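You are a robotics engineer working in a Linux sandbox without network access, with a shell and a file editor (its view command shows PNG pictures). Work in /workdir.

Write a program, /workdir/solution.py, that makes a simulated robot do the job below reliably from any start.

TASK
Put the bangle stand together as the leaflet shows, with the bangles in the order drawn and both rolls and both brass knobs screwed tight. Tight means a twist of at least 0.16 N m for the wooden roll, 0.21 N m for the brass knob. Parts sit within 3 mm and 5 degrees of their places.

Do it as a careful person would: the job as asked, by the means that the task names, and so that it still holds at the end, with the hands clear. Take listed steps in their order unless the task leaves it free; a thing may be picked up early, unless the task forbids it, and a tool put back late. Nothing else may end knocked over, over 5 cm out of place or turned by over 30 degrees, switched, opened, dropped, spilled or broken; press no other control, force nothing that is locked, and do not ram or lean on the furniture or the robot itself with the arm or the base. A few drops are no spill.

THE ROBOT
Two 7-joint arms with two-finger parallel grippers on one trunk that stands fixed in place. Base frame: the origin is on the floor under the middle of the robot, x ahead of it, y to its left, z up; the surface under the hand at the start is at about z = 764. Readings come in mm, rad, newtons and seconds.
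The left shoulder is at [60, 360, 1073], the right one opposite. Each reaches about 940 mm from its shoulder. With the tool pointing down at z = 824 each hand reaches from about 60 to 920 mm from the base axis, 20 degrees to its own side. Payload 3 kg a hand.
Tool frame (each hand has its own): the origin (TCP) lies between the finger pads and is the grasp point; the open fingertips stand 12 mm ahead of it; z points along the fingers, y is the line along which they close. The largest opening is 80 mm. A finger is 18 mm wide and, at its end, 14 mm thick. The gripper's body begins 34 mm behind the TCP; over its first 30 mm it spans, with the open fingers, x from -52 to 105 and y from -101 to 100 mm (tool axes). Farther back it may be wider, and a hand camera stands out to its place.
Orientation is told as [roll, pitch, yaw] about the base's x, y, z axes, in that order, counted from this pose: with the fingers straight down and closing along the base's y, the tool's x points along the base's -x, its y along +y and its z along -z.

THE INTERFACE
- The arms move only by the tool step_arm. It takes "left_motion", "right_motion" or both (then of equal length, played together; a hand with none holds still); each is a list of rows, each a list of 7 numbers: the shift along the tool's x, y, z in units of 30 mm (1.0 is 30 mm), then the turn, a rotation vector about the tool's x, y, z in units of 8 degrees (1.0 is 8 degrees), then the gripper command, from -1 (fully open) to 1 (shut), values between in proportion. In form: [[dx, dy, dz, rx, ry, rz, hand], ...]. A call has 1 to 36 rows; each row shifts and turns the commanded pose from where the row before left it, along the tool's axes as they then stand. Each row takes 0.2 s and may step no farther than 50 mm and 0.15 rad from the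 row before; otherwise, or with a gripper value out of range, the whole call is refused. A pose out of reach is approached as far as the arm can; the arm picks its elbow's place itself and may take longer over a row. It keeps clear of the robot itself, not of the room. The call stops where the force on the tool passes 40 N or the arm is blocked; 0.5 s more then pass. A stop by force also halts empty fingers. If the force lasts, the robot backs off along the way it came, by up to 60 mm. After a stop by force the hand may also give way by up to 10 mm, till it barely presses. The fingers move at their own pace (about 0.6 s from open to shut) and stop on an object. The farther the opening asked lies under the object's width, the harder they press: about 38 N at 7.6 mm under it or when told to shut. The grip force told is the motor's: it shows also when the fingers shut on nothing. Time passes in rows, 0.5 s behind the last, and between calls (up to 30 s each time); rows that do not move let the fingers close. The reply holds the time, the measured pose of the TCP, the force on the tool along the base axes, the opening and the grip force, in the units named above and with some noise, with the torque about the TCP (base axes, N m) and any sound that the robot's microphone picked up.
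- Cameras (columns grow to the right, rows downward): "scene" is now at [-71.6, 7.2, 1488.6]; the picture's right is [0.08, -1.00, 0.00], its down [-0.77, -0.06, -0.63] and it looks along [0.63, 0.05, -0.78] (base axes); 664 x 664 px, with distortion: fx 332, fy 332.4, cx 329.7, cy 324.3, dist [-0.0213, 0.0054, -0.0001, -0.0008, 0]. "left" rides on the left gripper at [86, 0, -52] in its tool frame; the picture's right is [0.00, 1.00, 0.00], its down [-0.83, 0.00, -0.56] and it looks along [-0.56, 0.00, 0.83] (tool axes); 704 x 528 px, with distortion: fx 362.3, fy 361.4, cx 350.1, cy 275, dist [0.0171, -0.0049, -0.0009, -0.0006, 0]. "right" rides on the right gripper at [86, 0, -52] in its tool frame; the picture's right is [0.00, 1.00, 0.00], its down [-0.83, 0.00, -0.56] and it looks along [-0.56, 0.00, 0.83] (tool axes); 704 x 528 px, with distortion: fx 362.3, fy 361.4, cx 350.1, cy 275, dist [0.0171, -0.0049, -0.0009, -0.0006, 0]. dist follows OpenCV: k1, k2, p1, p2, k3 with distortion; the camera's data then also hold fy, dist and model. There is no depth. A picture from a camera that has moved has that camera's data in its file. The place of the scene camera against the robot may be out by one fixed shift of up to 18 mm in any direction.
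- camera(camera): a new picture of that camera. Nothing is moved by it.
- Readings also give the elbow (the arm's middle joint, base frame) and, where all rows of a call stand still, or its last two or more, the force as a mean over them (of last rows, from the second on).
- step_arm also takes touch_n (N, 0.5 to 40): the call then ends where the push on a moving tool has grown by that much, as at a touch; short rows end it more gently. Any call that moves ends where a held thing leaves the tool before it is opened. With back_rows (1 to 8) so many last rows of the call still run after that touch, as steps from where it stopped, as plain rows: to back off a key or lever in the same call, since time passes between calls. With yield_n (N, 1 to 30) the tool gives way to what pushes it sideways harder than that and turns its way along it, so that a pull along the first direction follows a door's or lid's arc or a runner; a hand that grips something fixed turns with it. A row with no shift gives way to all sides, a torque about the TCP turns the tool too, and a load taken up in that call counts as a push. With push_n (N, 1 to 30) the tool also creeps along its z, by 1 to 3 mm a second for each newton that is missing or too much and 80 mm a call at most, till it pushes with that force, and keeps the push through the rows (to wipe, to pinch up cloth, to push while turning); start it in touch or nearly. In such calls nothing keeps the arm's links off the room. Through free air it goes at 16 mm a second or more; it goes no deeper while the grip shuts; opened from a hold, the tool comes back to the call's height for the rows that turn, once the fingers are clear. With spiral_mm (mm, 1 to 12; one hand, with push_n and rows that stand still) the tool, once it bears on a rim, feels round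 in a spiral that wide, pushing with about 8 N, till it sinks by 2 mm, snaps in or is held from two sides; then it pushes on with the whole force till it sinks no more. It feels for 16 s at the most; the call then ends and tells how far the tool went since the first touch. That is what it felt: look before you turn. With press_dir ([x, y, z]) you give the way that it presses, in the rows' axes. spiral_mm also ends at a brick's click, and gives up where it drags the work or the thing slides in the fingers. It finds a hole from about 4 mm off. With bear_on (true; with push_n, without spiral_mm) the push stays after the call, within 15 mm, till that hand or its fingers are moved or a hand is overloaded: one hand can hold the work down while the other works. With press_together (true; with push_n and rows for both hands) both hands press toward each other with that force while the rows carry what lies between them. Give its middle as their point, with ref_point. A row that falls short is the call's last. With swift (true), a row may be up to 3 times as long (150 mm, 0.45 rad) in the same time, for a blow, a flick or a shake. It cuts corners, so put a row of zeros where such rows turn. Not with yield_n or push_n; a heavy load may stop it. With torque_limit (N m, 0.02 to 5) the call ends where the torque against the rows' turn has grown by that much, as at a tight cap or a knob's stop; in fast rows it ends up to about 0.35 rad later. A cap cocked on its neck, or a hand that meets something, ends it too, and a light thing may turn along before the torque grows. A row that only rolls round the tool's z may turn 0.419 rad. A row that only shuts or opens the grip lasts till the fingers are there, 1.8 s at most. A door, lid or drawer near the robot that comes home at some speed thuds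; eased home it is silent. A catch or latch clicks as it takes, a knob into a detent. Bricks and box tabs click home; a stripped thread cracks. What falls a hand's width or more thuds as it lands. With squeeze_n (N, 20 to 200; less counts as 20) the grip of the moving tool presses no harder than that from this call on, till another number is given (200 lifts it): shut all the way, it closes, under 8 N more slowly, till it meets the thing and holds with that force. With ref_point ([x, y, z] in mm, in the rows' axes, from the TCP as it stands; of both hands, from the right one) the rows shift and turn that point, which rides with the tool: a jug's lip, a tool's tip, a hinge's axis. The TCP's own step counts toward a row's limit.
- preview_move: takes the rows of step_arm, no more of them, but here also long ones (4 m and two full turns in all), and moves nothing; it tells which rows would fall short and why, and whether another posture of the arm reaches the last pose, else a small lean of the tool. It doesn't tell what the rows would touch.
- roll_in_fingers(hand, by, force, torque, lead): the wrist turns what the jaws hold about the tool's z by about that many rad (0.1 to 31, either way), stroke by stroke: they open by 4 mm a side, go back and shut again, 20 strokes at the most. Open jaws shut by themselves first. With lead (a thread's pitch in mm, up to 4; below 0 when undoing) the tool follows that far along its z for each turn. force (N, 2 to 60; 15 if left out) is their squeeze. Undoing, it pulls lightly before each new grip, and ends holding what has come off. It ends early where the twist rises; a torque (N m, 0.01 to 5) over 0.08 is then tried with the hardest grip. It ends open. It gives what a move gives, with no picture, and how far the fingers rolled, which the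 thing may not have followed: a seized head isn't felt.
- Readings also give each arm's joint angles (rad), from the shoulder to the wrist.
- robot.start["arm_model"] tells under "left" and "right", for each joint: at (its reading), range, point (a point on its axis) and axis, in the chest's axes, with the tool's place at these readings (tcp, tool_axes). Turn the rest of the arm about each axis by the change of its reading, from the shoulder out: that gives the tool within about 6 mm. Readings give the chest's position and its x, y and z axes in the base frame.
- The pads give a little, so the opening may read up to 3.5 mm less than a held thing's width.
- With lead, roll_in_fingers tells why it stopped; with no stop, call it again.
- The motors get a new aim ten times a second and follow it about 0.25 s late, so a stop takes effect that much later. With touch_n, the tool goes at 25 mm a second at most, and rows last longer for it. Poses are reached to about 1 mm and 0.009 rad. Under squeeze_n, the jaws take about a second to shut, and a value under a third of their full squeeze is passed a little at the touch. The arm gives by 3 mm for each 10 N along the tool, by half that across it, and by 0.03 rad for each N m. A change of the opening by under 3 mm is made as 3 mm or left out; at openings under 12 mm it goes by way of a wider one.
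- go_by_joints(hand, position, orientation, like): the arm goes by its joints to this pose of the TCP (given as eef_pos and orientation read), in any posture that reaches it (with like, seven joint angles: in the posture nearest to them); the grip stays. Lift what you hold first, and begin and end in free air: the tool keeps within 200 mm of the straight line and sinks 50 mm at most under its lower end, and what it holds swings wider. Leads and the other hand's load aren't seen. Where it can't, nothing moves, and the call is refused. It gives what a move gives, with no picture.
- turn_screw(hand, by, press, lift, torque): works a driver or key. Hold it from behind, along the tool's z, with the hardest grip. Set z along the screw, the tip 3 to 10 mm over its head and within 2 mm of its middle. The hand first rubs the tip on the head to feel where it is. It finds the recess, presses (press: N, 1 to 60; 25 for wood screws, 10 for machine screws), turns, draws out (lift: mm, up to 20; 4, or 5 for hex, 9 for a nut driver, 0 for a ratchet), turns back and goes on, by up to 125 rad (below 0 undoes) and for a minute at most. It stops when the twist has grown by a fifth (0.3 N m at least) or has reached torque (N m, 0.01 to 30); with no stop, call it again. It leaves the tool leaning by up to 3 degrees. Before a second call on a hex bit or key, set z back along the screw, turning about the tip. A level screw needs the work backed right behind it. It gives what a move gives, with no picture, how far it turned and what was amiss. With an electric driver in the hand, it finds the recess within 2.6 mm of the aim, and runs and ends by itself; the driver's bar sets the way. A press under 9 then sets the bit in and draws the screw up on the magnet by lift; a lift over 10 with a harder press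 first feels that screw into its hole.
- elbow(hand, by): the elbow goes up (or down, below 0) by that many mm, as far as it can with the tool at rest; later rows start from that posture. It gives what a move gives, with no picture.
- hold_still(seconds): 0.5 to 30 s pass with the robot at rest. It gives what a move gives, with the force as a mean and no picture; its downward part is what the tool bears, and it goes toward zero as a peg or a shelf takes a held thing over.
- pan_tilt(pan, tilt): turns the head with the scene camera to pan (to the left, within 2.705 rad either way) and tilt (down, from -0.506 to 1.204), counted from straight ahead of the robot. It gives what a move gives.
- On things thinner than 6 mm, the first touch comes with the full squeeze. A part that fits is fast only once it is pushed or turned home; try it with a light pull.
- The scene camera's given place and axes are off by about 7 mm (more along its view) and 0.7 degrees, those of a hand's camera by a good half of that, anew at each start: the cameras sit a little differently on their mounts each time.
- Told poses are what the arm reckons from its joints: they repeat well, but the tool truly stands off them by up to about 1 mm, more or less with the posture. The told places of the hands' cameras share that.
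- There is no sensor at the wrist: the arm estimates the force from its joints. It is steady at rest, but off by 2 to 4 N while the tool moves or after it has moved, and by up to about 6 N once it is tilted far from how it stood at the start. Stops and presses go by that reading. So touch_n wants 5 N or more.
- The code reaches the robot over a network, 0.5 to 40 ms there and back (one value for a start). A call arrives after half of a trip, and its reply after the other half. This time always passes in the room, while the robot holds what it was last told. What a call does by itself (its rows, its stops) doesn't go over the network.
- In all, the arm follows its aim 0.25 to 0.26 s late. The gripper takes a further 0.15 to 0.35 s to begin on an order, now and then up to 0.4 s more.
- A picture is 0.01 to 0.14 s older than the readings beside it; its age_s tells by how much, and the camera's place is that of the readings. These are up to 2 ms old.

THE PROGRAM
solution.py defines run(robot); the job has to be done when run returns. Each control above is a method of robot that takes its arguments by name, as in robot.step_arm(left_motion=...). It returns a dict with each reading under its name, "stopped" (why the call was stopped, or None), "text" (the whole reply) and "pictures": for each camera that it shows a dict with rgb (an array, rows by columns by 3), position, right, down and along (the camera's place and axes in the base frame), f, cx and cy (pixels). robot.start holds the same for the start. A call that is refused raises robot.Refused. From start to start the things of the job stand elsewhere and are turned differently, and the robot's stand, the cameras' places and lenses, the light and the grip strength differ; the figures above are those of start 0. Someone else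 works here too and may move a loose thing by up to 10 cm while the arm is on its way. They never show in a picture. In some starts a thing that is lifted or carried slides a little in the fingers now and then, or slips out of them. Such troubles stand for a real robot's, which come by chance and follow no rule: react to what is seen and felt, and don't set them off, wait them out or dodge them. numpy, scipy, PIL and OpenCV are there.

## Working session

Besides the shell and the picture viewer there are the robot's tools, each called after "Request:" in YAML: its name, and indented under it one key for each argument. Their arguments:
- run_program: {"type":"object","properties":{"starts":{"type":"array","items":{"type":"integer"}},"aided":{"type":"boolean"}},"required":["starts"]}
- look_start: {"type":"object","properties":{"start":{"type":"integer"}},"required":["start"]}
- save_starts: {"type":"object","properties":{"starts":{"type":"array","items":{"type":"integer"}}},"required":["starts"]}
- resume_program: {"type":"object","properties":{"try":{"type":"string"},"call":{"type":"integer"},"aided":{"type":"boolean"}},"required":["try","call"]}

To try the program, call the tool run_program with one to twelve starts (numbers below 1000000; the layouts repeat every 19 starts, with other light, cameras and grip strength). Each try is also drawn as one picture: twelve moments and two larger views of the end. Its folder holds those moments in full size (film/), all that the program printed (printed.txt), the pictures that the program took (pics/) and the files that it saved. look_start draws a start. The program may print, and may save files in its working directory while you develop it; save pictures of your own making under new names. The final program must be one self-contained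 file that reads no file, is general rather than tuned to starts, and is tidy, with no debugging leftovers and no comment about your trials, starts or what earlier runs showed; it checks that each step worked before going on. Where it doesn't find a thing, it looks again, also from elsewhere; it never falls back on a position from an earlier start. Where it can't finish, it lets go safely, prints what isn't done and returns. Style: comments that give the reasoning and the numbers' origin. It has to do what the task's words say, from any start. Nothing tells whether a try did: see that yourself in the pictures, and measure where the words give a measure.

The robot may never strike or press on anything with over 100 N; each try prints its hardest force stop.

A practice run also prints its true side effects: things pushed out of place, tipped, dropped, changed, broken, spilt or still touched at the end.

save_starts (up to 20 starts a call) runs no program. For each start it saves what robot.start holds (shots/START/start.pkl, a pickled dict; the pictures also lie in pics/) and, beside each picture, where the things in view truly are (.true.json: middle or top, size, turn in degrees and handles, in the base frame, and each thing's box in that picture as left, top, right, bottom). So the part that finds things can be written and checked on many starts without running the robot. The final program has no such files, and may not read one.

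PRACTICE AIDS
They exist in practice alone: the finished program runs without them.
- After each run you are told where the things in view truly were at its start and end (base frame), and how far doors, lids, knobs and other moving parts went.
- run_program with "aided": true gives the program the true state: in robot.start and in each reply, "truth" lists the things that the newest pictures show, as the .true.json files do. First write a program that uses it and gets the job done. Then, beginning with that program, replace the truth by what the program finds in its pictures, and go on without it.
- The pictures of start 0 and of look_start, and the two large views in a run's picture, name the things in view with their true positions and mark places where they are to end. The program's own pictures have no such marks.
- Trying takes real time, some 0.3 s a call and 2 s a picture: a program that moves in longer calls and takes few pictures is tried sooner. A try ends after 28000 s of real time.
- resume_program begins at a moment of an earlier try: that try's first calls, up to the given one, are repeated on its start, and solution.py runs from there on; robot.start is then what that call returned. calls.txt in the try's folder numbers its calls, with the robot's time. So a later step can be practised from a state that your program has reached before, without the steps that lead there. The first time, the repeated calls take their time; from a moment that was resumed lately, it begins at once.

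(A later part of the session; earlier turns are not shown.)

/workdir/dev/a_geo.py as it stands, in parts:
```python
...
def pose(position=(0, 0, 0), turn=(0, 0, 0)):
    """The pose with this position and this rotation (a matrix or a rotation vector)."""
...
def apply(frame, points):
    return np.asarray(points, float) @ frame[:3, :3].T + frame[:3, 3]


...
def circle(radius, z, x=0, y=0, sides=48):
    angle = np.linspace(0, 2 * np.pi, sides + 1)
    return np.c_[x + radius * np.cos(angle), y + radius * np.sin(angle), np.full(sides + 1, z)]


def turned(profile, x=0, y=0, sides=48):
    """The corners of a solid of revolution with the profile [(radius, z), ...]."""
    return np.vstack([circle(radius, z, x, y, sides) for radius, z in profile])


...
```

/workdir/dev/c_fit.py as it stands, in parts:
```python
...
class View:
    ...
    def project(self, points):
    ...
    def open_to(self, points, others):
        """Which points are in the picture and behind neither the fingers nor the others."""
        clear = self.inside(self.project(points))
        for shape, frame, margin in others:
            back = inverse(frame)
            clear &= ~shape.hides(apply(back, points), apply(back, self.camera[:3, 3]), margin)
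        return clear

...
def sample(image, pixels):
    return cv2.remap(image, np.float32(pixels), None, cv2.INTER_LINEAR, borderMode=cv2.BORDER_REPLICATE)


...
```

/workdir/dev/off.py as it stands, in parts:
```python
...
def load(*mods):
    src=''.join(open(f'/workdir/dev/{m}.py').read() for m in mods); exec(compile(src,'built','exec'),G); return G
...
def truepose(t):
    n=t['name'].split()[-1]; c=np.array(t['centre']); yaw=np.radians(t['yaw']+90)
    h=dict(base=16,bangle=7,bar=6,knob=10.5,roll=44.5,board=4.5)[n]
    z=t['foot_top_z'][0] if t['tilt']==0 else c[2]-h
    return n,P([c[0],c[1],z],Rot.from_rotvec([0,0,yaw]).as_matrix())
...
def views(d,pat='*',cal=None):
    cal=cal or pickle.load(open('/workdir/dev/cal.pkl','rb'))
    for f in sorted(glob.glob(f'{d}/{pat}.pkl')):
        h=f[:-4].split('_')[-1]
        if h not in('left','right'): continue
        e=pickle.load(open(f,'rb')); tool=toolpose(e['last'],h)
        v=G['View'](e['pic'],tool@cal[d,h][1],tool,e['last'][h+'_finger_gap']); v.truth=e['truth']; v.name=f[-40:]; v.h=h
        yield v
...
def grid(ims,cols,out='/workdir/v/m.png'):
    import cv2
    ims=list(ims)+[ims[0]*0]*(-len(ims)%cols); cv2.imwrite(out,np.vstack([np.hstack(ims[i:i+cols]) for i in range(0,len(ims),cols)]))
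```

```bash
cd /workdir/dev; cat c_fit.py; cat off.py; cat t7.py
```

```text
# ---------------------------------------------------------------- fitting shapes to pictures

# A map of all of the table that the arms reach.
CELL = 2
MAP_CORNER = np.array([140, -720])
MAP_POINTS = np.dstack([*np.mgrid[MAP_CORNER[0]:1200:CELL, MAP_CORNER[1]:720:CELL],
                        np.full((530, 720), TABLE_Z)]).astype(np.float32)


class View:
    """A picture with its camera (x right, y down, z along the view) and the hand that it shows."""

    # Changes of hue count double: shadows and wood grain are mostly changes of brightness.
    OPPONENT = np.float32([[1 / 3, 1 / 3, 1 / 3], [1.5, -1.5, 0], [0, 1.5, -1.5]])

    def __init__(self, picture, camera, tool, gap):
        self.lens = picture
        self.camera, self.tool, self.gap = camera, tool, gap
        self.rgb = cv2.GaussianBlur(np.float32(picture['rgb']), (0, 0), 0.7)
        self.tone = cv2.transform(np.log(self.rgb + 12), self.OPPONENT)
        self.fingers = Shape(mirrored(FINGER, gap))

    def project(self, points):
        seen = (points - self.camera[:3, 3]) @ self.camera[:3, :3]
        depth = np.maximum(seen[..., 2], 1)
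        x, y = np.clip(seen[..., 0] / depth, -3, 3), np.clip(seen[..., 1] / depth, -3, 3)
        k1, k2, p1, p2, _ = self.lens['dist']
        r2 = np.minimum(x * x + y * y, 2.5)
        radial = 1 + k1 * r2 + k2 * r2 * r2
        u = x * radial + 2 * p1 * x * y + p2 * (r2 + 2 * x * x)
        v = y * radial + 2 * p2 * x * y + p1 * (r2 + 2 * y * y)
        return np.stack([self.lens['cx'] + self.lens['f'] * u, self.lens['cy'] + self.lens['fy'] * v], -1)

    def inside(self, pixels, border=4):
        return ((pixels > border) & (pixels < np.array(self.rgb.shape[1::-1]) - 1 - border)).all(-1)

    def open_to(self, points, others):
        """Which points are in the picture and behind neither the fingers nor the others."""
        clear = self.inside(self.project(points))
        for shape, frame, margin in others:
            back = inverse(frame)
            clear &= ~shape.hides(apply(back, points), apply(back, self.camera[:3, 3]), margin)
        return clear

    def from_above(self, image):
        """The image laid on the table's map, and where on the map it shows the table."""
        pixels = self.project(MAP_POINTS)
        shown = np.ones(self.rgb.shape[:2], np.float32)
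        for solid in self.fingers.solids:
            cv2.fillConvexPoly(shown, cv2.convexHull(np.int32(self.project(apply(self.tool, solid)))), 0)
        shown = cv2.erode(shown, np.ones((13, 13)))
        ahead = (MAP_POINTS - self.camera[:3, 3]) @ self.camera[:3, 2] > 0
        # Blur first, as a cell of the map covers several pixels of a close picture.
        blur = 0.4 * CELL * self.lens['f'] / (self.camera[2, 3] - TABLE_Z)
        return (sample(cv2.GaussianBlur(image, (0, 0), blur), pixels),
                ahead & self.inside(pixels) & (sample(shown, pixels) > 0.5))

    def grain(self):
        """For each cell of the map: cosine and sine of twice an edge's direction, and 1 if it is seen."""
        tone, shown = self.from_above(self.tone)
        dx, dy = np.gradient(tone, axis=(0, 1))
        energy = (dx * dx + dy * dy).sum(2) + 0.04 ** 2
        field = np.dstack([(dy * dy - dx * dx).sum(2) / energy, -2 * (dx * dy).sum(2) / energy, np.ones_like(energy)])
        field[[0, -1]] = field[:, [0, -1]] = 0
        return np.float32(cv2.GaussianBlur(field * shown[..., None], (0, 0), 1.0))


def sample(image, pixels):
    return cv2.remap(image, np.float32(pixels), None, cv2.INTER_LINEAR, borderMode=cv2.BORDER_REPLICATE)


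def edges_seen(shape, frame, view, others):
    """Points about 5 pixels apart on the edges that the view should show, and their directions."""
    eye = apply(inverse(frame), view.camera[:3, 3])
    points, directions = shape.edges(eye, 5 * np.linalg.norm(eye - shape.middle) / view.lens['f'])
    points, directions = apply(frame, points), directions @ frame[:3, :3].T
    shown = view.open_to(points, others)
    return points[shown], directions[shown]


def edge_evidence(points, directions, view, pivot, reach):
    """Searches the picture across each edge point, up to the reach (pixels) to either side.

    Gives the offsets and strengths (0 to 1) of the steps found there, and how far each point
    goes across its edge for a small shift and turn of the thing about the pivot.
    """
    pixels = view.project(points)
    flow = view.project(points[:, None] + 0.01 * np.eye(3)) - pixels[:, None]
    tangent = np.einsum('nk,nkj->nj', directions, flow)
    tangent /= np.linalg.norm(tangent, axis=1, keepdims=True) + 1e-12
    normal = tangent[:, ::-1] * [1, -1]
    by_shift = np.einsum('nkj,nj->nk', flow, normal) / 0.01
    slope = np.c_[by_shift, np.cross(points - pivot, by_shift)]

    offsets = np.arange(-reach - 2, reach + 3.)
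    line = pixels[:, None] + offsets[:, None] * normal[:, None]
    tones = [sample(view.tone, line + side * tangent[:, None]) for side in (-2, -1, 0, 1, 2)]
    profile = np.mean(tones, 0)
    step = np.linalg.norm(profile[:, 2:] - profile[:, :-2], axis=2) / 2
    lengthwise = np.linalg.norm(tones[0] + tones[1] - tones[3] - tones[4], axis=2)[:, 2:-2] / 6
    before, here, after = step[:, :-2], step[:, 1:-1], step[:, 2:]
    peak = (here > before) & (here >= after)
    # A step of 3 % a pixel is twice the pictures' grain; an edge that runs aslant is another edge.
    strength = peak * here ** 2 / (here ** 2 + 0.03 ** 2 + 6 * lengthwise ** 2)
    between = np.where(peak, (before - after) / (2 * (before - 2 * here + after) - 1e-9), 0)
    best = np.argsort(-strength, axis=1)[:, :max(4, reach)]
    return np.take_along_axis(offsets[2:-2] + between, best, 1), np.take_along_axis(strength, best, 1), slope


def best_change(offsets, strengths, slope, home, blur, tries):
    """The change of the pose that lays most edge points on steps of the picture.

    The slope is per unit of the expected error, and home is the change back to the expected pose.
    """
    def agreement(changes, width):
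        miss = offsets - (changes @ slope.T)[..., None]
        return strengths * np.exp(-0.5 * (miss / width) ** 2)

    def merit(changes, width):
        return agreement(changes, width).max(2).mean(1) - 0.008 * ((changes - home) ** 2).sum(1)

    changes = np.zeros((1, 6))
    if tries:
        drawn = np.vstack([changes, home + np.random.default_rng(0).normal(size=(tries, 6))])
        changes = drawn[np.argsort(-merit(np.float32(drawn), blur))[:12]]
    for width in np.geomspace(blur, 0.8, 10):
        weights = agreement(changes, width)
        weights /= weights.sum(2, keepdims=True) + 0.15
        # Neighbouring points err alike, so about eight of them count as one measurement.
        normal = np.einsum('cn,ni,nj->cij', weights.sum(2), slope, slope) / (8 * width ** 2) + np.eye(6)
        pull = (weights * offsets).sum(2) @ slope / (8 * width ** 2) + home
        changes = np.linalg.solve(normal, pull[..., None])[..., 0]
    best = changes[np.argmax(merit(changes, 1.0))]
    return best, agreement(best[None], 1.0).max(2)[0]


def fit(shape, guess, views, error, axes=None, others=(), fingers=True):
    """Fits a shape's pose to the views. Gives the pose and the share of its edges that were found.

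    The error is that expected of the guess: three shifts and three turns (degrees) along the axes.
    """
    axes = np.eye(3) if axes is None else axes[:3, :3]
    scale = np.kron(np.eye(2), axes) * (np.array(error) * [1, 1, 1, DEG, DEG, DEG])
    frame, total, score = guess, np.zeros(6), 0
    pivot = apply(guess, shape.middle)
    for tries in (1500, 300, 0):
        found, reach = [], 4
        seen = [(view, *edges_seen(shape, frame, view, [*others, *[(view.fingers, view.tool, 1.5)] * fingers]))
                for view in views]
        seen = [each for each in seen if len(each[1]) > 8]
        if sum(len(points) for _, points, _ in seen) < 20:
            return frame, 0
        middle = apply(frame, shape.middle)
        if tries:
            spread = max(np.linalg.norm(edge_evidence(p[::4], d[::4], view, middle, 1)[2] @ scale, axis=1).mean()
                         for view, p, d in seen)
            reach = int(np.clip(2.5 * spread * (1 if tries > 1000 else 0.3), 5, 45))
        found = [edge_evidence(points, directions, view, middle, reach) for view, points, directions in seen]
        offsets, strengths, slope = [np.float32(np.vstack(each)) for each in zip(*found)]
        thin = slice(None, None, 1 + len(slope) // 150 if tries else 1)
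        change, agreed = best_change(offsets[thin], strengths[thin], (slope @ scale)[thin], -total,
                                     max(1.2, reach / 8), tries)
        total = total + change
        step = scale @ total
        frame = pose(pivot + step[:3], step[3:]) @ pose(-pivot) @ guess
        score = agreed.mean()
    return frame, score


def likely_poses(shape, stances, views, low, high, count):
    """Slides the shape over the table between two corners, in each stance, and gives the best places."""
    step, tile = 4, 40
    xs, ys = np.arange(low[0], high[0], step), np.arange(low[1], high[1], step)
    sums = np.zeros((len(stances), len(xs), len(ys), 2), np.float32)
    for view, i, j in itertools.product(views, range(0, len(xs), tile), range(0, len(ys), tile)):
        # Within one tile the camera sees nearly the same edges of the shape.
        eye, x, y = view.camera[:3, 3], xs[i:i + tile], ys[j:j + tile]
        centre = np.array([x.mean(), y.mean(), TABLE_Z + BOARD_HEIGHT / 2])
        if not view.inside(view.project(centre), -150):
            continue
        for total, stance in zip(sums, stances):
            frame = shifted(stance, centre)
            points, directions = shape.edges(apply(inverse(frame), eye), np.ptp(shape.corners, axis=0).max() / 10)
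            rays, directions = apply(frame, points) - eye, directions @ frame[:3, :3].T
            rays, directions = rays[rays[:, 2] < -30], directions[rays[:, 2] < -30]
            angle = 2 * heading((directions - rays * directions[:, 2:] / rays[:, 2:]).T)
            stretch = (TABLE_Z - eye[2]) / rays[:, 2:]
            rows, columns = [np.int32((eye[k] + (rays[:, k, None] + line - centre[k]) * stretch - MAP_CORNER[k]) / CELL
                                      + 0.5).clip(0, MAP_POINTS.shape[k] - 1) for k, line in enumerate((x, y))]
            met = view.grain.reshape(-1, 3).take(rows[:, :, None] * MAP_POINTS.shape[1] + columns[:, None], axis=0)
            weights = np.zeros((len(rays), 3, 2), np.float32)
            weights[:, 0, 0], weights[:, 1, 0], weights[:, 2, 1] = np.cos(angle), np.sin(angle), 1
            total[i:i + tile, j:j + tile] += np.tensordot(met, weights, ([0, 3], [0, 1])) / max(len(rays), 1)
    scores = sums[..., 0] / (sums[..., 1] + 0.5)
    best = scores.max(0)
    peaks = np.argwhere((best > 0.05) & (best == cv2.dilate(best, np.ones((7, 7)))))
    peaks = peaks[np.argsort(-best[tuple(peaks.T)])[:count]]
    return [shifted(stances[scores[:, i, j].argmax()], (xs[i], ys[j], 0)) for i, j in peaks]
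import sys,pickle,glob,os,time
import numpy as np
G={}
def load(*mods):
    src=''.join(open(f'/workdir/dev/{m}.py').read() for m in mods); exec(compile(src,'built','exec'),G); return G
R0=np.diag([-1.,1,-1])
def P(position,R):
    T=np.eye(4); T[:3,:3]=R; T[:3,3]=position; return T
from scipy.spatial.transform import Rotation as Rot
def campose(p): 
    u,_,vt=np.linalg.svd(np.array([p['right'],p['down'],p['along']]).T); return P(p['position'],u@vt)
def toolpose(r,h): return P(r[h+'_eef_pos'],Rot.from_euler('xyz',r[h+'_orientation']).as_matrix()@R0)
def truepose(t):
    n=t['name'].split()[-1]; c=np.array(t['centre']); yaw=np.radians(t['yaw']+90)
    h=dict(base=16,bangle=7,bar=6,knob=10.5,roll=44.5,board=4.5)[n]
    z=t['foot_top_z'][0] if t['tilt']==0 else c[2]-h
    return n,P([c[0],c[1],z],Rot.from_rotvec([0,0,yaw]).as_matrix())
def draw(view,items,scale=1,others=()):
    import cv2
    im=cv2.resize(np.ascontiguousarray(view.lens['rgb'][:,:,::-1]),None,fx=scale,fy=scale,interpolation=cv2.INTER_CUBIC)
    for shape,fr in items:
        p,_=G['edges_seen'](shape,fr,view,list(others))
        for u in view.project(p): cv2.circle(im,tuple(np.int32(np.round(((u+.5)*scale-.5)*16))),12,(0,255,0),-1,cv2.LINE_AA,4)
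    return im
def views(d,pat='*',cal=None):
    cal=cal or pickle.load(open('/workdir/dev/cal.pkl','rb'))
    for f in sorted(glob.glob(f'{d}/{pat}.pkl')):
        h=f[:-4].split('_')[-1]
        if h not in('left','right'): continue
        e=pickle.load(open(f,'rb')); tool=toolpose(e['last'],h)
        v=G['View'](e['pic'],tool@cal[d,h][1],tool,e['last'][h+'_finger_gap']); v.truth=e['truth']; v.name=f[-40:]; v.h=h
        yield v
def crop(v,im,c,half,scale):
    import cv2
    u=v.project(np.array(c,float))*scale; return cv2.getRectSubPix(im,(2*half,2*half),tuple(map(float,u)))[::-1,::-1]
def grid(ims,cols,out='/workdir/v/m.png'):
    import cv2
    ims=list(ims)+[ims[0]*0]*(-len(ims)%cols); cv2.imwrite(out,np.vstack([np.hstack(ims[i:i+cols]) for i in range(0,len(ims),cols)]))
from off import *
import cv2
g=load('a_geo','b_shapes','c_fit'); globals().update({k:v for k,v in g.items() if not k.startswith('__')})
yaws=lambda a,b,s,T=np.eye(4): [pose(turn=Z*y*DEG)@T for y in np.arange(a,b,s)]
LY=pose(21*Z,Y*np.pi/2)@pose(-33*Z)
K=[('board',yaws(-10,10,1),2),('leaflet',yaws(-20,21,2.5),3),('base',yaws(-90,90,6),3),('bar',yaws(-90,90,6),4),('bangle',yaws(0,1,1),10),('knob',yaws(0,1,1),6),('roll',yaws(0,360,15,LY),8),('roll',yaws(0,1,1),4)]
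for d in sorted(glob.glob('/workdir/runs/009_*'))[int(sys.argv[1]):int(sys.argv[2])]:
    V=list(views(d,'sv*')); TT=[t for v in V for t in v.truth]; print(d)
    b=np.array([t for t in TT if t['name'].endswith('board')][0]['centre'])
    for k,st,n in K:
        t0=time.time(); C=likely_poses(SHAPES[k],st,V,b[:2]-[330,480],b[:2]+[340,480],n); t1=time.time(); o=[]
        for T in C:
            on=abs(T[0,3]-b[0])<170 and abs(T[1,3]-b[1])<380 and k!='board'
            T=raised(T,773 if on else 764)
            F,s=fit(SHAPES[k],T,V,[3,3,1,.3,.3,4 if len(st)>1 and k not in('board','leaflet') else 1])
            c=apply(F,SHAPES[k].middle); ts=[t for t in TT if t['name'].endswith(k)]
            if k=='leaflet': c=apply(F,[96.5,0,0])
            e=min([np.linalg.norm(c[:2]-t['centre'][:2]) for t in ts]+[999])
            o.append(f"{s:.2f}/{e:.1f}" if e<20 else f"({s:.2f})")
        print('  ',k,len(st),f'{t1-t0:.1f}s {time.time()-t1:.1f}s',*o,flush=True)
```

View /workdir/start0/pics/000_scene.png

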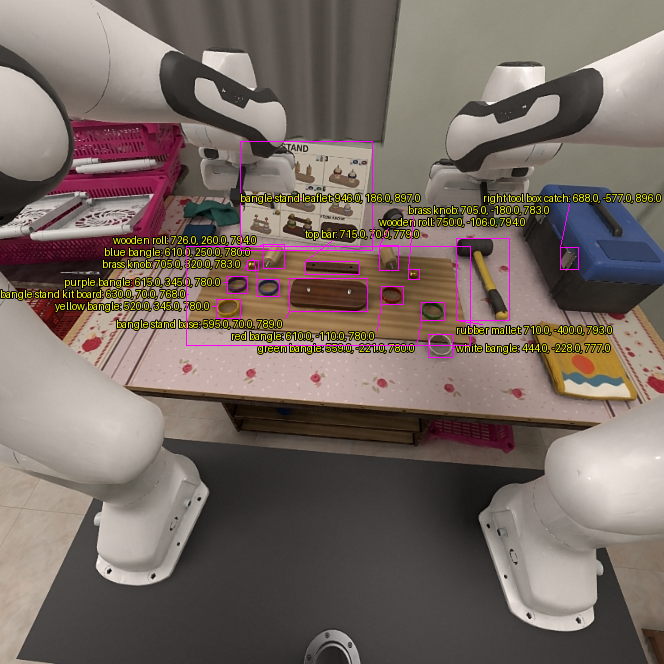

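```bash
cd /workdir/dev; cat lib1.py; cat ex8.py; cat lay.py; cat t4.py
```

```text
import numpy as np, cv2, pickle, time, os, re
from scipy.spatial.transform import Rotation as Rot
R0=np.diag([-1.,1.,-1.])
LOG=open('log.txt','w')
def log(*a): print(*a,file=LOG,flush=True)
def rot(ax,deg):
    ax=np.array(ax,float) if not isinstance(ax,str) else np.eye(3)['xyz'.index(ax)]
    return Rot.from_rotvec(ax/np.linalg.norm(ax)*np.radians(deg)).as_matrix()
def down(yaw=0,pitch=0): return rot('z',yaw)@rot('y',pitch)@R0
def brief(r,h):
    extra=[l for l in r['text'].split('\n') if not any(l.startswith(k) for k in ('left_','right_','chest','head','time_s','left joints','right joints','stopped'))]
    return f"t={r['time_s']} p={r[h+'_eef_pos']} o={r[h+'_orientation']} F={r[h+'_wrist_force']} T={r[h+'_torque']} gap={r[h+'_finger_gap']} gf={r[h+'_gripper_force']} stop={str(r['stopped'])[:190]} {extra} {r[h+'_joint angles']}"
def things(r,name): return [t for t in r['truth'] if t['name']==name]
def show(r,*names):
    for t in r.get('truth') or []:
        if any(t['name'].endswith(n) for n in names): log('   TRUE',t['name'],t['centre'],t.get('yaw'),t.get('tilt'),t.get('foot_top_z'),*[(k,v) for k,v in t.items() if k not in('name','centre','yaw','tilt','foot_top_z','size')])
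def variant(): return int(re.search(r'start(\d+)',os.getcwd()).group(1))//19%4
class Arm:
    def __init__(s,robot,h):
        s.r=robot; s.h=h; s.last=robot.start; s.g=-1; s.cp,s.cR=s.pose()
    def pose(s):
        return np.array(s.last[s.h+'_eef_pos']),Rot.from_euler('xyz',s.last[s.h+'_orientation']).as_matrix()@R0
    def q(s): return np.array(s.last[s.h+'_joint angles'])
    def sync(s): s.cp,s.cR=s.pose()
    def rows(s,rs,say=False,**k):
        t=time.time()
        for q in rs:
            s.cp=s.cp+s.cR@np.array(q[:3])*30; s.cR=s.cR@Rot.from_rotvec(np.radians(np.array(q[3:6])*8.)).as_matrix()
        r=s.last=s.r.step_arm(**{s.h+'_motion':[[float(x) for x in q] for q in rs]},**k)
        if r['stopped'] or 'push_n' in k: s.sync()
        if say or r['stopped']: log(round(time.time()-t,1),brief(r,s.h))
        return r
    def move(s,p,R=None,step=45,ang=0.14,**k):
        R=s.cR if R is None else R; p=np.array(p,float)
        rv=Rot.from_matrix(s.cR.T@R).as_rotvec()
        n=int(max(1,np.ceil(np.linalg.norm(p-s.cp)/step),np.ceil(np.linalg.norm(rv)/ang)))
        rs=[[*((s.cR@Rot.from_rotvec(rv*i/n).as_matrix()).T@(p-s.cp)/n/30),*(np.degrees(rv/n)/8),s.g] for i in range(n)]
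        while rs:
            r=s.rows(rs[:36],**k); rs=rs[36:]
            if r['stopped']: break
        return r
    def hand(s,gap,n=1,**k):
        s.g=1-gap/40
        return s.rows([[0,0,0,0,0,0,s.g]]*n,**k)
    def still(s,n=2,**k): return s.rows([[0,0,0,0,0,0,s.g]]*n,**k)
    def turn(s,a,per=0.41,**k):
        n=int(np.ceil(abs(a)/per)); return s.rows([[0,0,0,0,0,np.degrees(a/n)/8,s.g]]*n,**k)
    def pic(s,name=None):
        r=s.r.camera(camera=s.h)
        if name: pickle.dump(dict(pic=r['pictures'][s.h],truth=r.get('truth'),last={k:v for k,v in s.last.items() if k!='pictures'}),open(name+'.pkl','wb'))
        return r
def run(robot):
    A={h:Arm(robot,h) for h in('left','right')}; rng=np.random.default_rng(int(re.search(r'start(\d+)',os.getcwd()).group(1)))
    base=np.array(things(robot.start,'bangle stand base')[0]['centre']); T=[]
    def pic(a,name):
        r=a.pic(name)
        for t in r['truth']:
            if not any(o['name']==t['name'] and np.linalg.norm(np.subtract(o['centre'],t['centre']))<40 for o in T): T.append(t)
    def go(a,p,yaw,pitch=0,tilt=np.eye(3)):
        while abs(yaw-a.yaw)>100:
            a.yaw+=np.sign(yaw-a.yaw)*100; a.move(a.cp,down(a.yaw))
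        a.yaw=yaw; return a.move(p,tilt@down(yaw,pitch))
    for h,s in(('left',1),('right',-1)):
        a=A[h]; a.yaw=0
        go(a,[base[0]-20,base[1]+s*215,1080],0,34); pic(a,f'sv0_{h}')
        go(a,[min(base[0]+130,710),base[1]+s*170,1080],0,12); pic(a,f'sv1_{h}')
        go(a,[330,s*480,1080],0)
    r=robot.camera(camera='scene'); pickle.dump(dict(pic=r['pictures']['scene'],truth=r['truth']),open('scene.pkl','wb'))
    t=time.time(); r=robot.preview_move(left_motion=[[-5,0,0,0,0,0,-1],[-30,0,0,0,0,0,-1],[30,0,0,0,0,0,-1]]); log(time.time()-t,{k:v for k,v in r.items()})
    t=time.time(); r=robot.preview_move(left_motion=[[-5,0,0,0,0,0,-1],[0,0,0,0,0,20,-1],[0,0,5,0,0,0,-1]]); log(time.time()-t,{k:v for k,v in r.items()})
    t=time.time(); r=robot.preview_move(left_motion=[[0,-30,0,0,0,0,-1]]); log(time.time()-t,{k:v for k,v in r.items()})
    t=time.time(); r=robot.preview_move(left_motion=[[0,0,0,0,0,-20,-1],[0,0,0,0,0,-20,-1]]); log(time.time()-t,{k:v for k,v in r.items()})
    for h,s in(('left',1),('right',-1)):
        a=A[h]
        for i,(yaw,dx,z) in enumerate(((0,0,940),(-90*s,0,990),(-180*s,0,920),(70*s,0,900))):
            a.hand([80,42,20,60][i]); go(a,[base[0]+dx,base[1]+s*60,z],yaw); pic(a,f'base{i}_{h}')
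        for i,t in enumerate([t for t in T if any(t['name'].endswith(n) for n in('bangle','roll','knob','bar')) and (t['centre'][1]-base[1])*s>0.1*s]):
            k=t['name'].split()[-1]; c=np.array(t['centre']); 
            p=np.array([min(c[0],base[0]+170),c[1],max(c[2]+85,935 if c[2]>800 else 0)])+rng.normal(0,3,3)
            d=p[:2]-[60,s*360]; tilt=np.eye(3)
            if np.linalg.norm(d)>785: tilt=rot([d[1],-d[0],0],20)
            a.move([*a.cp[:2],930]); a.hand(dict(bangle=71,roll=54,knob=40,bar=44)[k])
            yaw=rng.uniform(-200,50)*s if c[0]<base[0]+200 else 0
            go(a,[*p[:2],max(930,p[2])],yaw,0,tilt); a.move(p); pic(a,f'hov{i}_{k}_{h}')
        a.move([*a.cp[:2],1000]); go(a,[330,s*480,1080],0)
import json,glob,numpy as np,pickle
def layout(s):
    T={}
    fs=sorted(glob.glob(f'/workdir/shots/{s}/pics/*.true.json'))
    out=[]
    def add(t):
        if not any(o['name']==t['name'] and np.linalg.norm(np.subtract(o['centre'],t['centre']))<30 for o in out): out.append(t)
    for f in fs:
        for t in json.load(open(f))['things']: add(t)
    for f in glob.glob(f'/workdir/runs/004_start{s}/*.pkl'):
        for t in pickle.load(open(f,'rb'))['truth']: add(t)
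    return out
if __name__=='__main__':
  for s in range(19):
    T=layout(s); g=lambda n:[t for t in T if t['name'].endswith(n)]
    b=np.array(g('base')[0]['centre'][:2]); d=lambda p:(int(np.hypot(p[0]-60,p[1]-360)),int(np.hypot(p[0]-60,p[1]+360)))
    print(s,b,'Lstud',d(b+[0,60]),'Rstud',d(b-[0,60]),'knob',d(b+[110,250])[0],d(b+[110,-250])[1],'| bar',[(list(map(int,np.array(t['centre'][:2])-b)),t['yaw'],t['tilt'],d(t['centre'])) for t in g('bar')],'rolls',[(list(map(int,np.array(t['centre'][:2])-b)),t['yaw'],min(d(t['centre']))) for t in g('roll')],'leaf',[(list(map(int,np.array(t['centre'][:2])-b)),t['yaw']) for t in g('leaflet')])
from off import *
g=load('a_geo','b_shapes','c_fit'); globals().update({k:v for k,v in g.items() if not k.startswith('__')})
cal=pickle.load(open('cal.pkl','rb'))
def fing(gap,zb,yp,yo,zt,yt,ys0,ys1,xf): return Shape([],mirrored([np.array(l,float) for l in([(9,0,zb),(9,yo,zb),(9,yo,zt)],[(9,yp,zb),(9,yp,zt)],[(9,yt,zt),(xf,yt,zt),(xf,1,zt)],[(9,ys0,zt-1),(9,ys1,-21)])],gap))
V=[v for d in sorted(glob.glob('/workdir/runs/009_*')) for v in views(d,'sv0*')]
x=np.array([10.3,9.5,14.2,-5,8,16.2,26,-9])
def sc(x): return np.mean([fit(fing(v.gap,*x),v.tool,[v],[.4,.4,.4,.05,.05,.05],axes=v.tool,fingers=False)[1] for v in V])
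b=sc(x); print(b)
for step in(.4,.2,.1):
    for i in range(len(x)):
        for s in(1,-1):
            while True:
                y=x.copy(); y[i]+=s*step; c=sc(y)
                if c>b+.0005: b,x=c,y
                else: break
    print(x,round(b,3),flush=True)
E=[]
for d in sorted(glob.glob('/workdir/runs/009_*')):
    for v in views(d,'sv*'):
        true=v.camera.copy(); v.camera=v.tool@cal[d,v.h][0]
        F,s=fit(fing(v.gap,*x),v.tool,[v],[3.5,3.5,3.5,.3,.3,.3],axes=v.tool,fingers=False)
        M=inverse(F)@v.camera; Mt=inverse(v.tool)@true
        e=np.r_[[apply(M@inverse(Mt),p)-p for p in np.array([(0,0,0),(0,0,90.)])]].ravel(); E.append(e); print(v.name[-22:],v.gap,round(s,2),e.round(1))
print(np.mean(E,0).round(2),np.std(E,0).round(2))
```

```bash
cd /workdir/dev; cat > /tmp/s.py <<'E'
import sys; sys.path.insert(0,'/workdir/dev')
from off import *
import cv2
g=load('a_geo','b_shapes','c_fit')
ims=[]
for s in (101,103):
    for v in views(f'/workdir/runs/009_start{s}','sv1*'):
        ims.append(np.ascontiguousarray(v.lens['rgb'][::-1,::-1,::-1]))
grid(ims,2)
E
python3 /tmp/s.py; python3 lay.py
```

```text
0 [595.  70.] Lstud (582, 725) Rstud (639, 650) knob 646 669 | bar [([120, 0], -90.0, 0, (716, 783))] rolls [([131, 190], 176.0, 673), ([155, -176], -174.0, 735)] leaf [([351, 116], -96.0)]
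1 [545.  20.] Lstud (560, 654) Rstud (628, 581) knob 601 609 | bar [([134, -21], 47.0, 0, (716, 715))] rolls [([127, 136], -130.0, 645), ([176, -196], -62.0, 686)] leaf [([319, 89], -90.0)]
2 [595. -30.] Lstud (628, 662) Rstud (699, 599) knob 660 649 | bar [([124, -36], -105.0, 0, (784, 721))] rolls [([177, 105], 157.0, 766), ([170, -219], 133.0, 713)] leaf [([348, 122], -86.0)]
3 [545.  20.] Lstud (560, 654) Rstud (628, 581) knob 601 609 | bar [([148, -30], 71.0, 0, (733, 723))] rolls [([182, 216], -61.0, 678), ([110, -165], -90.0, 632)] leaf [([347, 111], -91.0)]
4 [545. -30.] Lstud (586, 622) Rstud (661, 555) knob 611 600 | bar [([162, -79], -112.0, 0, (799, 693))] rolls [([185, 205], 146.0, 695), ([194, -225], -118.0, 687)] leaf [([329, 82], -89.0)]
5 [645.  20.] Lstud (648, 732) Rstud (708, 666) knob 700 707 | bar [([138, -8], -90.0, 0, (802, 813))] rolls [([175, 137], -30.0, 786), ([276, -141], -131.0, 893)] leaf [([340, 109], -93.0)]
6 [595.  20.] Lstud (603, 692) Rstud (668, 623) knob 651 657 | bar [([190, 184], 84.0, 0, (741, 918))] rolls [([179, 6], -41.0, 788), ([98, -25], 116.0, 725)] leaf [([354, 129], -92.0)]
7 [594. -73.] Lstud (651, 636) Rstud (726, 580) knob 669 645 | bar [([143, -31], 49.0, 0, (820, 723))] rolls [([115, 122], -141.0, 719), ([175, -186], -13.0, 716)] leaf [([334, 92], -88.0)]
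8 [695. -80.] Lstud (740, 720) Rstud (808, 672) knob 768 745 | bar [([171, -2], 75.0, 0, (919, 852))] rolls [([110, 184], -149.0, 787), ([177, -143], -161.0, 823)] leaf [([345, 74], -90.0)]
9 [645.  20.] Lstud (648, 732) Rstud (708, 666) knob 700 707 | bar [([120, 0], -90.0, 0, (782, 800))] rolls [([181, 164], 74.0, 785), ([181, -41], -106.0, 837)] leaf [([325, 80], -90.0)]
10 [693. -26.] Lstud (712, 745) Rstud (774, 689) knob 755 747 | bar [([120, 3], -89.0, 0, (844, 824))] rolls [([179, 42], 146.0, 881), ([102, 178], 152.0, 763)] leaf [([348, 114], -93.0)]
11 [692. -28.] Lstud (712, 743) Rstud (774, 688) knob 754 746 | bar [([120, 2], -89.0, 0, (845, 822))] rolls [([188, 137], -33.0, 857), ([153, -160], -122.0, 803)] leaf [([366, 120], -83.0)]
12 [595. -30.] Lstud (628, 662) Rstud (699, 599) knob 660 649 | bar [([168, -14], 112.0, 0, (810, 770))] rolls [([180, 218], 39.0, 735), ([117, -195], -125.0, 665)] leaf []
13 [ 532. -134.] Lstud (641, 551) Rstud (727, 500) knob 631 582 | bar [([182, 34], -96.0, 0, (799, 703))] rolls [([119, 179], 158.0, 669), ([177, -221], 98.0, 649)] leaf [([338, 120], -94.0)]
14 [595.  20.] Lstud (603, 692) Rstud (668, 623) knob 651 657 | bar [([171, 174], 86.0, 0, (725, 897))] rolls [([128, -9], 167.0, 749), ([184, -123], -61.0, 763)] leaf []
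15 [545. -30.] Lstud (586, 622) Rstud (661, 555) knob 611 600 | bar [([169, -46], 92.0, 0, (786, 713))] rolls [([92, 129], 2.0, 633), ([307, -186], -172.0, 804)] leaf [([346, 87], -94.0)]
16 [545. -30.] Lstud (586, 622) Rstud (661, 555) knob 611 600 | bar [([142, 1], 45.0, 0, (737, 709))] rolls [([174, 120], -79.0, 712), ([155, -152], -32.0, 664)] leaf [([362, 102], -83.0)]
17 [645. -80.] Lstud (697, 676) Rstud (769, 625) knob 720 695 | bar [([167, -40], 112.0, 0, (892, 789))] rolls [([112, 115], -68.0, 769), ([152, -187], 11.0, 742)] leaf []
18 [545.  20.] Lstud (560, 654) Rstud (628, 581) knob 601 609 | bar [([151, -32], 60.0, 0, (736, 724))] rolls [([110, 165], -90.0, 620), ([173, -214], -46.0, 678)] leaf [([352, 110], -84.0)]
```

View /workdir/v/m.png

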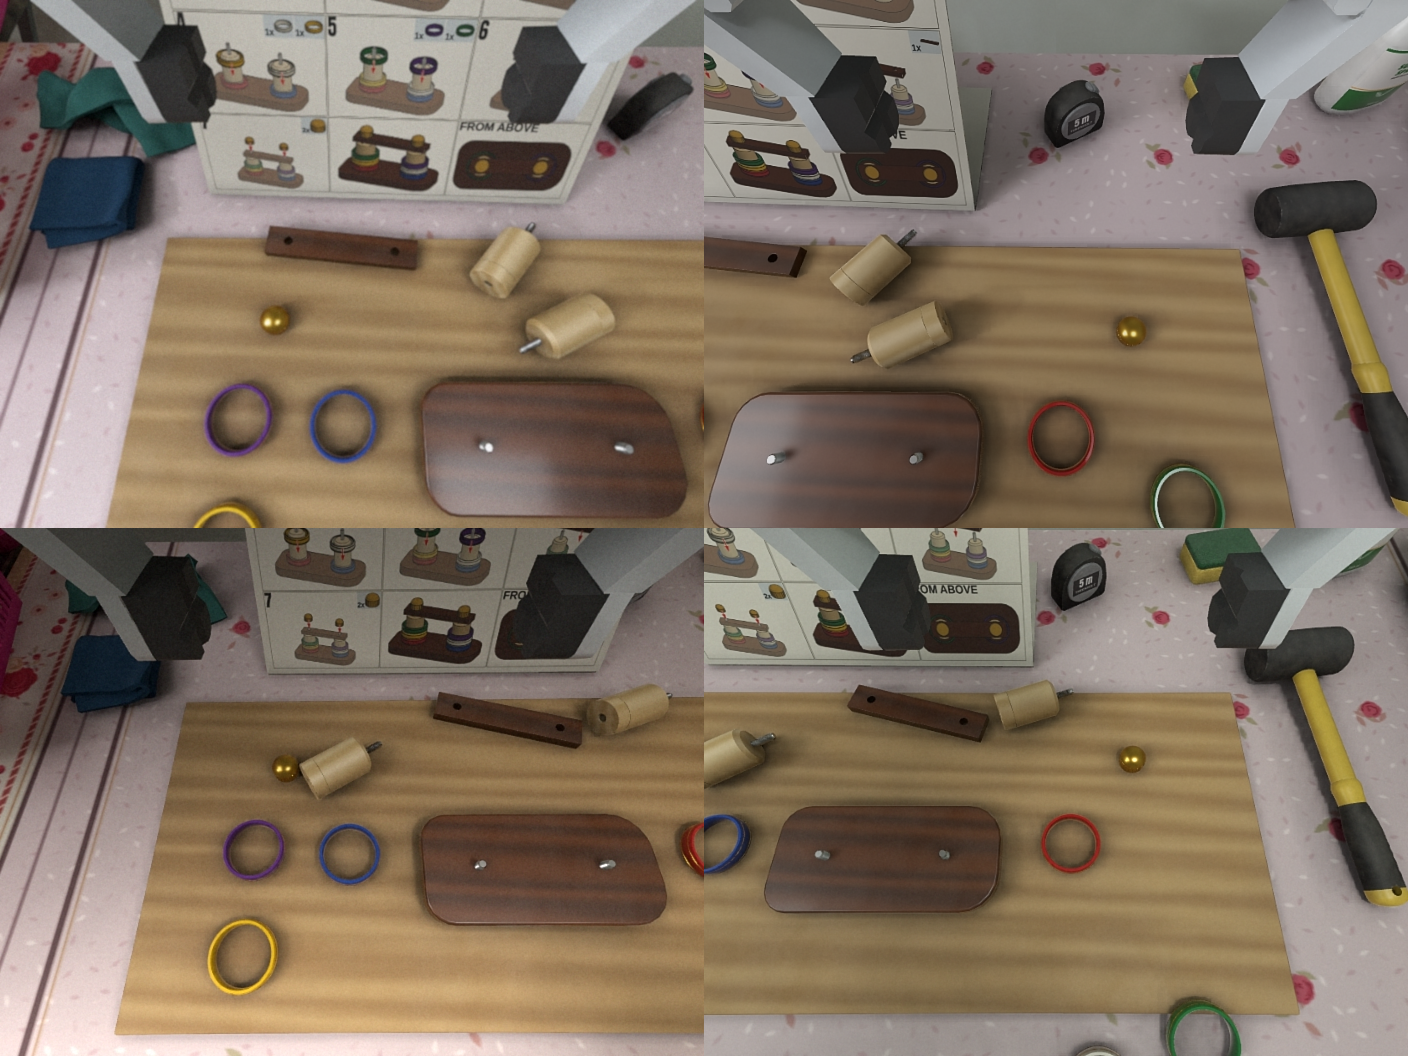

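```bash
cd /workdir/dev; cat > t8.py <<'E'
from off import *
import collections
g=load('a_geo','b_shapes','c_fit'); globals().update({k:v for k,v in g.items() if not k.startswith('__')})
grid_=lambda xs,ys,z: box(xs,ys,(z,))
SK=dict(board=grid_(np.linspace(-160,160,15),np.linspace(-370,370,31),9),base=grid_(np.linspace(-40,40,5),np.linspace(-90,90,9),20),
 bar=grid_((-8,0,8),np.linspace(-45,45,7),9),bangle=circle(28,10,sides=32),knob=np.vstack([circle(9,10,sides=12),circle(5,14,sides=6)]),roll=turned([(8,z) for z in(15,30,45)],sides=6))
D=collections.defaultdict(list)
for d in sorted(glob.glob('/workdir/runs/009_*')):
    ref={}
    for pat in('sv*','hov*'):
      for v in views(d,pat):
        def col(k,T):
            p=apply(T,SK[k]); p=p[v.open_to(p,[(v.fingers,v.tool,2)])]
            if len(p)<len(SK[k])*(.2 if k=='board' else .6): return None
            return np.median(sample(v.tone,v.project(p)[None])[0],0)
        if v.h not in ref:
            t=[t for t in v.truth if t['name'].endswith('board')][0]; ref[v.h]=col('board',pose([*t['centre'][:2],764])); D['board abs'].append(ref[v.h])
        for t in v.truth:
            k=t['name'].split()[-1]
            if k not in SK or k=='board': continue
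            T=truepose(t)[1]
            if k=='roll': T=pose(t['centre'])@pose(-30*Z)@np.diag([1,1,1,1.]); SK['roll']=turned([(6,z) for z in(24,30,36)],sides=6)
            c=col(k,T)
            if c is not None: D[t['name']+' '+pat].append(c-ref[v.h])
for k in sorted(D):
    a=np.array(D[k]); print(f'{k:26}',len(a),*[np.percentile(a[:,i],[0,10,50,90,100]).round(2) for i in range(3)])
E
export OMP_NUM_THREADS=1 OPENBLAS_NUM_THREADS=1; python3 t8.py
```

```text
bangle stand base hov*     7 [-0.61 -0.47  0.08  0.14  0.18] [-0.15 -0.14 -0.1   0.14  0.15] [-0.42 -0.41 -0.37 -0.19 -0.18]
bangle stand base sv*      32 [-0.64 -0.56 -0.39 -0.21 -0.15] [-0.05  0.01  0.07  0.17  0.19] [-0.37 -0.33 -0.28 -0.19 -0.15]
blue bangle hov*           30 [-0.82 -0.73 -0.53 -0.44 -0.41] [-0.82 -0.81 -0.64 -0.51 -0.35] [-1.41 -1.38 -1.31 -1.19 -0.9 ]
blue bangle sv*            16 [-0.4  -0.38 -0.32 -0.23 -0.17] [-0.63 -0.62 -0.57 -0.47 -0.13] [-1.28 -1.27 -1.24 -1.19 -0.57]
board abs                  16 [4.57 4.61 4.75 4.84 4.95] [0.23 0.25 0.31 0.35 0.38] [0.45 0.47 0.51 0.58 0.6 ]
brass knob hov*            61 [-0.6  -0.57 -0.46 -0.28  0.16] [0.03 0.05 0.06 0.08 0.1 ] [0.72 0.91 0.95 0.97 1.01]
brass knob sv*             32 [-0.59 -0.52 -0.44 -0.36 -0.25] [0.04 0.06 0.07 0.1  0.11] [0.91 0.93 0.96 1.01 1.05]
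green bangle hov*          15 [-0.89 -0.87 -0.73 -0.54 -0.49] [-1.36 -1.2  -1.08 -0.98 -0.7 ] [0.11 0.23 0.37 0.46 0.48]
green bangle sv*           11 [-0.56 -0.56 -0.44  0.16  0.34] [-1.04 -0.91 -0.82 -0.49 -0.44] [-0.27 -0.22  0.15  0.32  0.35]
purple bangle hov*         29 [-0.89 -0.75 -0.51 -0.35 -0.31] [0.27 0.32 0.46 0.51 0.54] [-1.67 -1.61 -1.5  -1.25 -1.04]
purple bangle sv*          16 [-0.34 -0.33 -0.29 -0.18 -0.16] [0.1  0.3  0.36 0.4  0.41] [-1.4  -1.4  -1.35 -1.28 -0.54]
red bangle hov*            26 [-1.04 -0.92 -0.79 -0.6  -0.59] [0.79 0.98 1.22 1.41 1.49] [-0.32 -0.29 -0.22 -0.12 -0.09]
red bangle sv*             16 [-0.62 -0.61 -0.57 -0.48 -0.31] [0.99 1.07 1.14 1.26 1.27] [-0.29 -0.28 -0.2  -0.16 -0.14]
top bar hov*               25 [-0.7  -0.69 -0.44 -0.04  0.26] [-0.18 -0.12  0.03  0.19  0.21] [-0.42 -0.38 -0.23 -0.15 -0.11]
top bar sv*                17 [-0.86 -0.73 -0.62 -0.47 -0.36] [0.06 0.15 0.2  0.25 0.31] [-0.27 -0.19 -0.16 -0.09 -0.05]
white bangle hov*          20 [-0.18 -0.1   0.    0.18  0.55] [-0.25 -0.25 -0.22 -0.2  -0.17] [-0.36 -0.34 -0.3  -0.27 -0.26]
white bangle sv*           10 [0.28 0.28 0.32 0.49 0.59] [-0.25 -0.25 -0.24 -0.22 -0.22] [-0.37 -0.37 -0.36 -0.32 -0.32]
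wooden roll hov*           40 [-0.25 -0.18  0.06  0.26  0.44] [-0.13 -0.11 -0.08 -0.03  0.01] [-0.16 -0.08 -0.03  0.04  0.08]
wooden roll sv*            42 [-0.11  0.04  0.3   0.43  0.5 ] [-0.14 -0.13 -0.1  -0.05 -0.04] [-0.15 -0.13 -0.06  0.02  0.04]
yellow bangle hov*         19 [-0.67 -0.56 -0.36 -0.19 -0.05] [0.02 0.03 0.06 0.1  0.12] [1.27 1.35 1.79 2.01 2.22]
yellow bangle sv*          10 [-0.06 -0.04  0.    0.17  0.34] [-0.01 -0.01 -0.    0.01  0.01] [1.08 1.1  1.18 1.24 1.3 ]
```

```bash
cd /workdir/dev; python3 - <<'E'
import pickle,numpy as np
s=pickle.load(open('/workdir/shots/0/start.pkl','rb'))
print([k for k in s])
for h in('left','right'):
    m=s['arm_model'][h]; print(h,{k:v for k,v in m.items() if k!='joints'})
    for j in m['joints']: print(j)
E
cat /workdir/runs/009_start95/log.txt | cut -c1-600 | head -20; ls /workdir/runs
```

```text
['stopped', 'text', 'time_s', 'left_eef_pos', 'left_orientation', 'left_wrist_force', 'left_torque', 'left_finger_gap', 'left_gripper_force', 'left_joint angles', 'left_elbow', 'right_eef_pos', 'right_orientation', 'right_wrist_force', 'right_torque', 'right_finger_gap', 'right_gripper_force', 'right_joint angles', 'right_elbow', 'chest position', 'chest axes', 'head pan, tilt', 'pictures', 'arm_model']
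left {'at': [0.11275, 0.0939, 0.08587, 2.01359, -0.00995, 1.03568, 0.20263], 'range': [[-2.86234, 2.86234], [-1.72788, 1.72788], [-2.86234, 2.86234], [0.10472, 3.03687], [-2.86234, 2.86234], [-0.57596, 3.12414], [-3.64774, 2.07694]], 'point': [[60.0, 360.0, 0.0], [60.0, 360.0, 0.0], [89.5, 356.7, 314.6], [170.0, 340.4, 306.9], [534.7, 266.1, 181.6], [534.7, 266.1, 181.6], [620.8, 248.4, 74.5]], 'axis': [[0.0, 0.0, -1.0], [0.1126, 0.9936, 0.0], [-0.0932, 0.0106, -0.9956], [0.1971, 0.9804, -0.0081], [-0.8419, 0.1735, 0.5109], [0.2021, 0.9794, 0.0005], [0.001, -0.0007, 1.0]], 'slides': [False, False, False, False, False, False, False], 'tcp': [620.7, 248.4, -25.5], 'tool_axes': [[-1.0, 0.0009, 0.001], [0.0009, 1.0, 0.0007], [-0.001, 0.0007, -1.0]]}
1.323089599609375 {'stopped': None, 'text': 'left hand would fall short: row 2, 3 (row 2: the arm is stretched; short by 554.0 mm and 0.0 rad; another posture of the arm reaches the last pose)', 'left hand would fall short': 'row 2, 3 (row 2: the arm is stretched; short by 554.0 mm and 0.0 rad; another posture of the arm reaches the last pose)', 'truth': [{'name': 'bangle stand base', 'centre': [595.0, 70.0, 789.0], 'size': [220.0, 104.0, 32.0], 'yaw': -90.0, 'tilt': 0, 'foot_top_z': [773.0, 805.0]}, {'name': 'top bar', 'centre': [715.0, 70.0, 779.0], 'size': [164.0, 32.0, 12.0], 'yaw': -90.0,
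0.23567628860473633 {'stopped': None, 'text': 'every row is in reach', 'every row is in reach': '', 'truth': [{'name': 'bangle stand base', 'centre': [595.0, 70.0, 789.0], 'size': [220.0, 104.0, 32.0], 'yaw': -90.0, 'tilt': 0, 'foot_top_z': [773.0, 805.0]}, {'name': 'top bar', 'centre': [715.0, 70.0, 779.0], 'size': [164.0, 32.0, 12.0], 'yaw': -90.0, 'tilt': 0, 'foot_top_z': [773.0, 785.0]}, {'name': 'red bangle', 'centre': [610.0, -110.0, 780.0], 'size': [60.0, 60.0, 14.0], 'yaw': -90.0, 'tilt': 0, 'foot_top_z': [773.0, 787.0]}, {'name': 'yellow bangle', 'centre': [520.0, 345.0, 780.0], 'size
1.2596125602722168 {'stopped': None, 'text': 'left hand would fall short: row 1 (row 1: the arm would meet the other arm; short by 110.0 mm and 0.0 rad; no clear posture reaches the last pose from here)', 'left hand would fall short': 'row 1 (row 1: the arm would meet the other arm; short by 110.0 mm and 0.0 rad; no clear posture reaches the last pose from here)', 'truth': [{'name': 'bangle stand base', 'centre': [595.0, 70.0, 789.0], 'size': [220.0, 104.0, 32.0], 'yaw': -90.0, 'tilt': 0, 'foot_top_z': [773.0, 805.0]}, {'name': 'top bar', 'centre': [715.0, 70.0, 779.0], 'size': [164.0, 32.0, 1
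1.228395700454712 {'stopped': None, 'text': 'left hand would fall short: row 2 (row 2: joint 2, 7 at its end (1 is at the shoulder); short by 1.0 mm and 2.025 rad; another posture of the arm reaches the last pose)', 'left hand would fall short': 'row 2 (row 2: joint 2, 7 at its end (1 is at the shoulder); short by 1.0 mm and 2.025 rad; another posture of the arm reaches the last pose)', 'truth': [{'name': 'bangle stand base', 'centre': [595.0, 70.0, 789.0], 'size': [220.0, 104.0, 32.0], 'yaw': -90.0, 'tilt': 0, 'foot_top_z': [773.0, 805.0]}, {'name': 'top bar', 'centre': [715.0, 70.0, 779.0], 
002_start0
003_start18
004_start1
004_start10
004_start11
004_start15
004_start2
004_start3
004_start4
004_start5
004_start6
004_start7
004_start8
004_start9
005_start8
006_start18
006_start37
006_start56
006_start75
007_start18
007_start37
007_start56
007_start75
008_start18
008_start37
008_start56
008_start75
009_start100
009_start101
009_start103
009_start110
009_start95
009_start96
009_start97
009_start98Traceback (most recent call last):
  File "<stdin>", line 6, in <module>
KeyError: 'joints'
```

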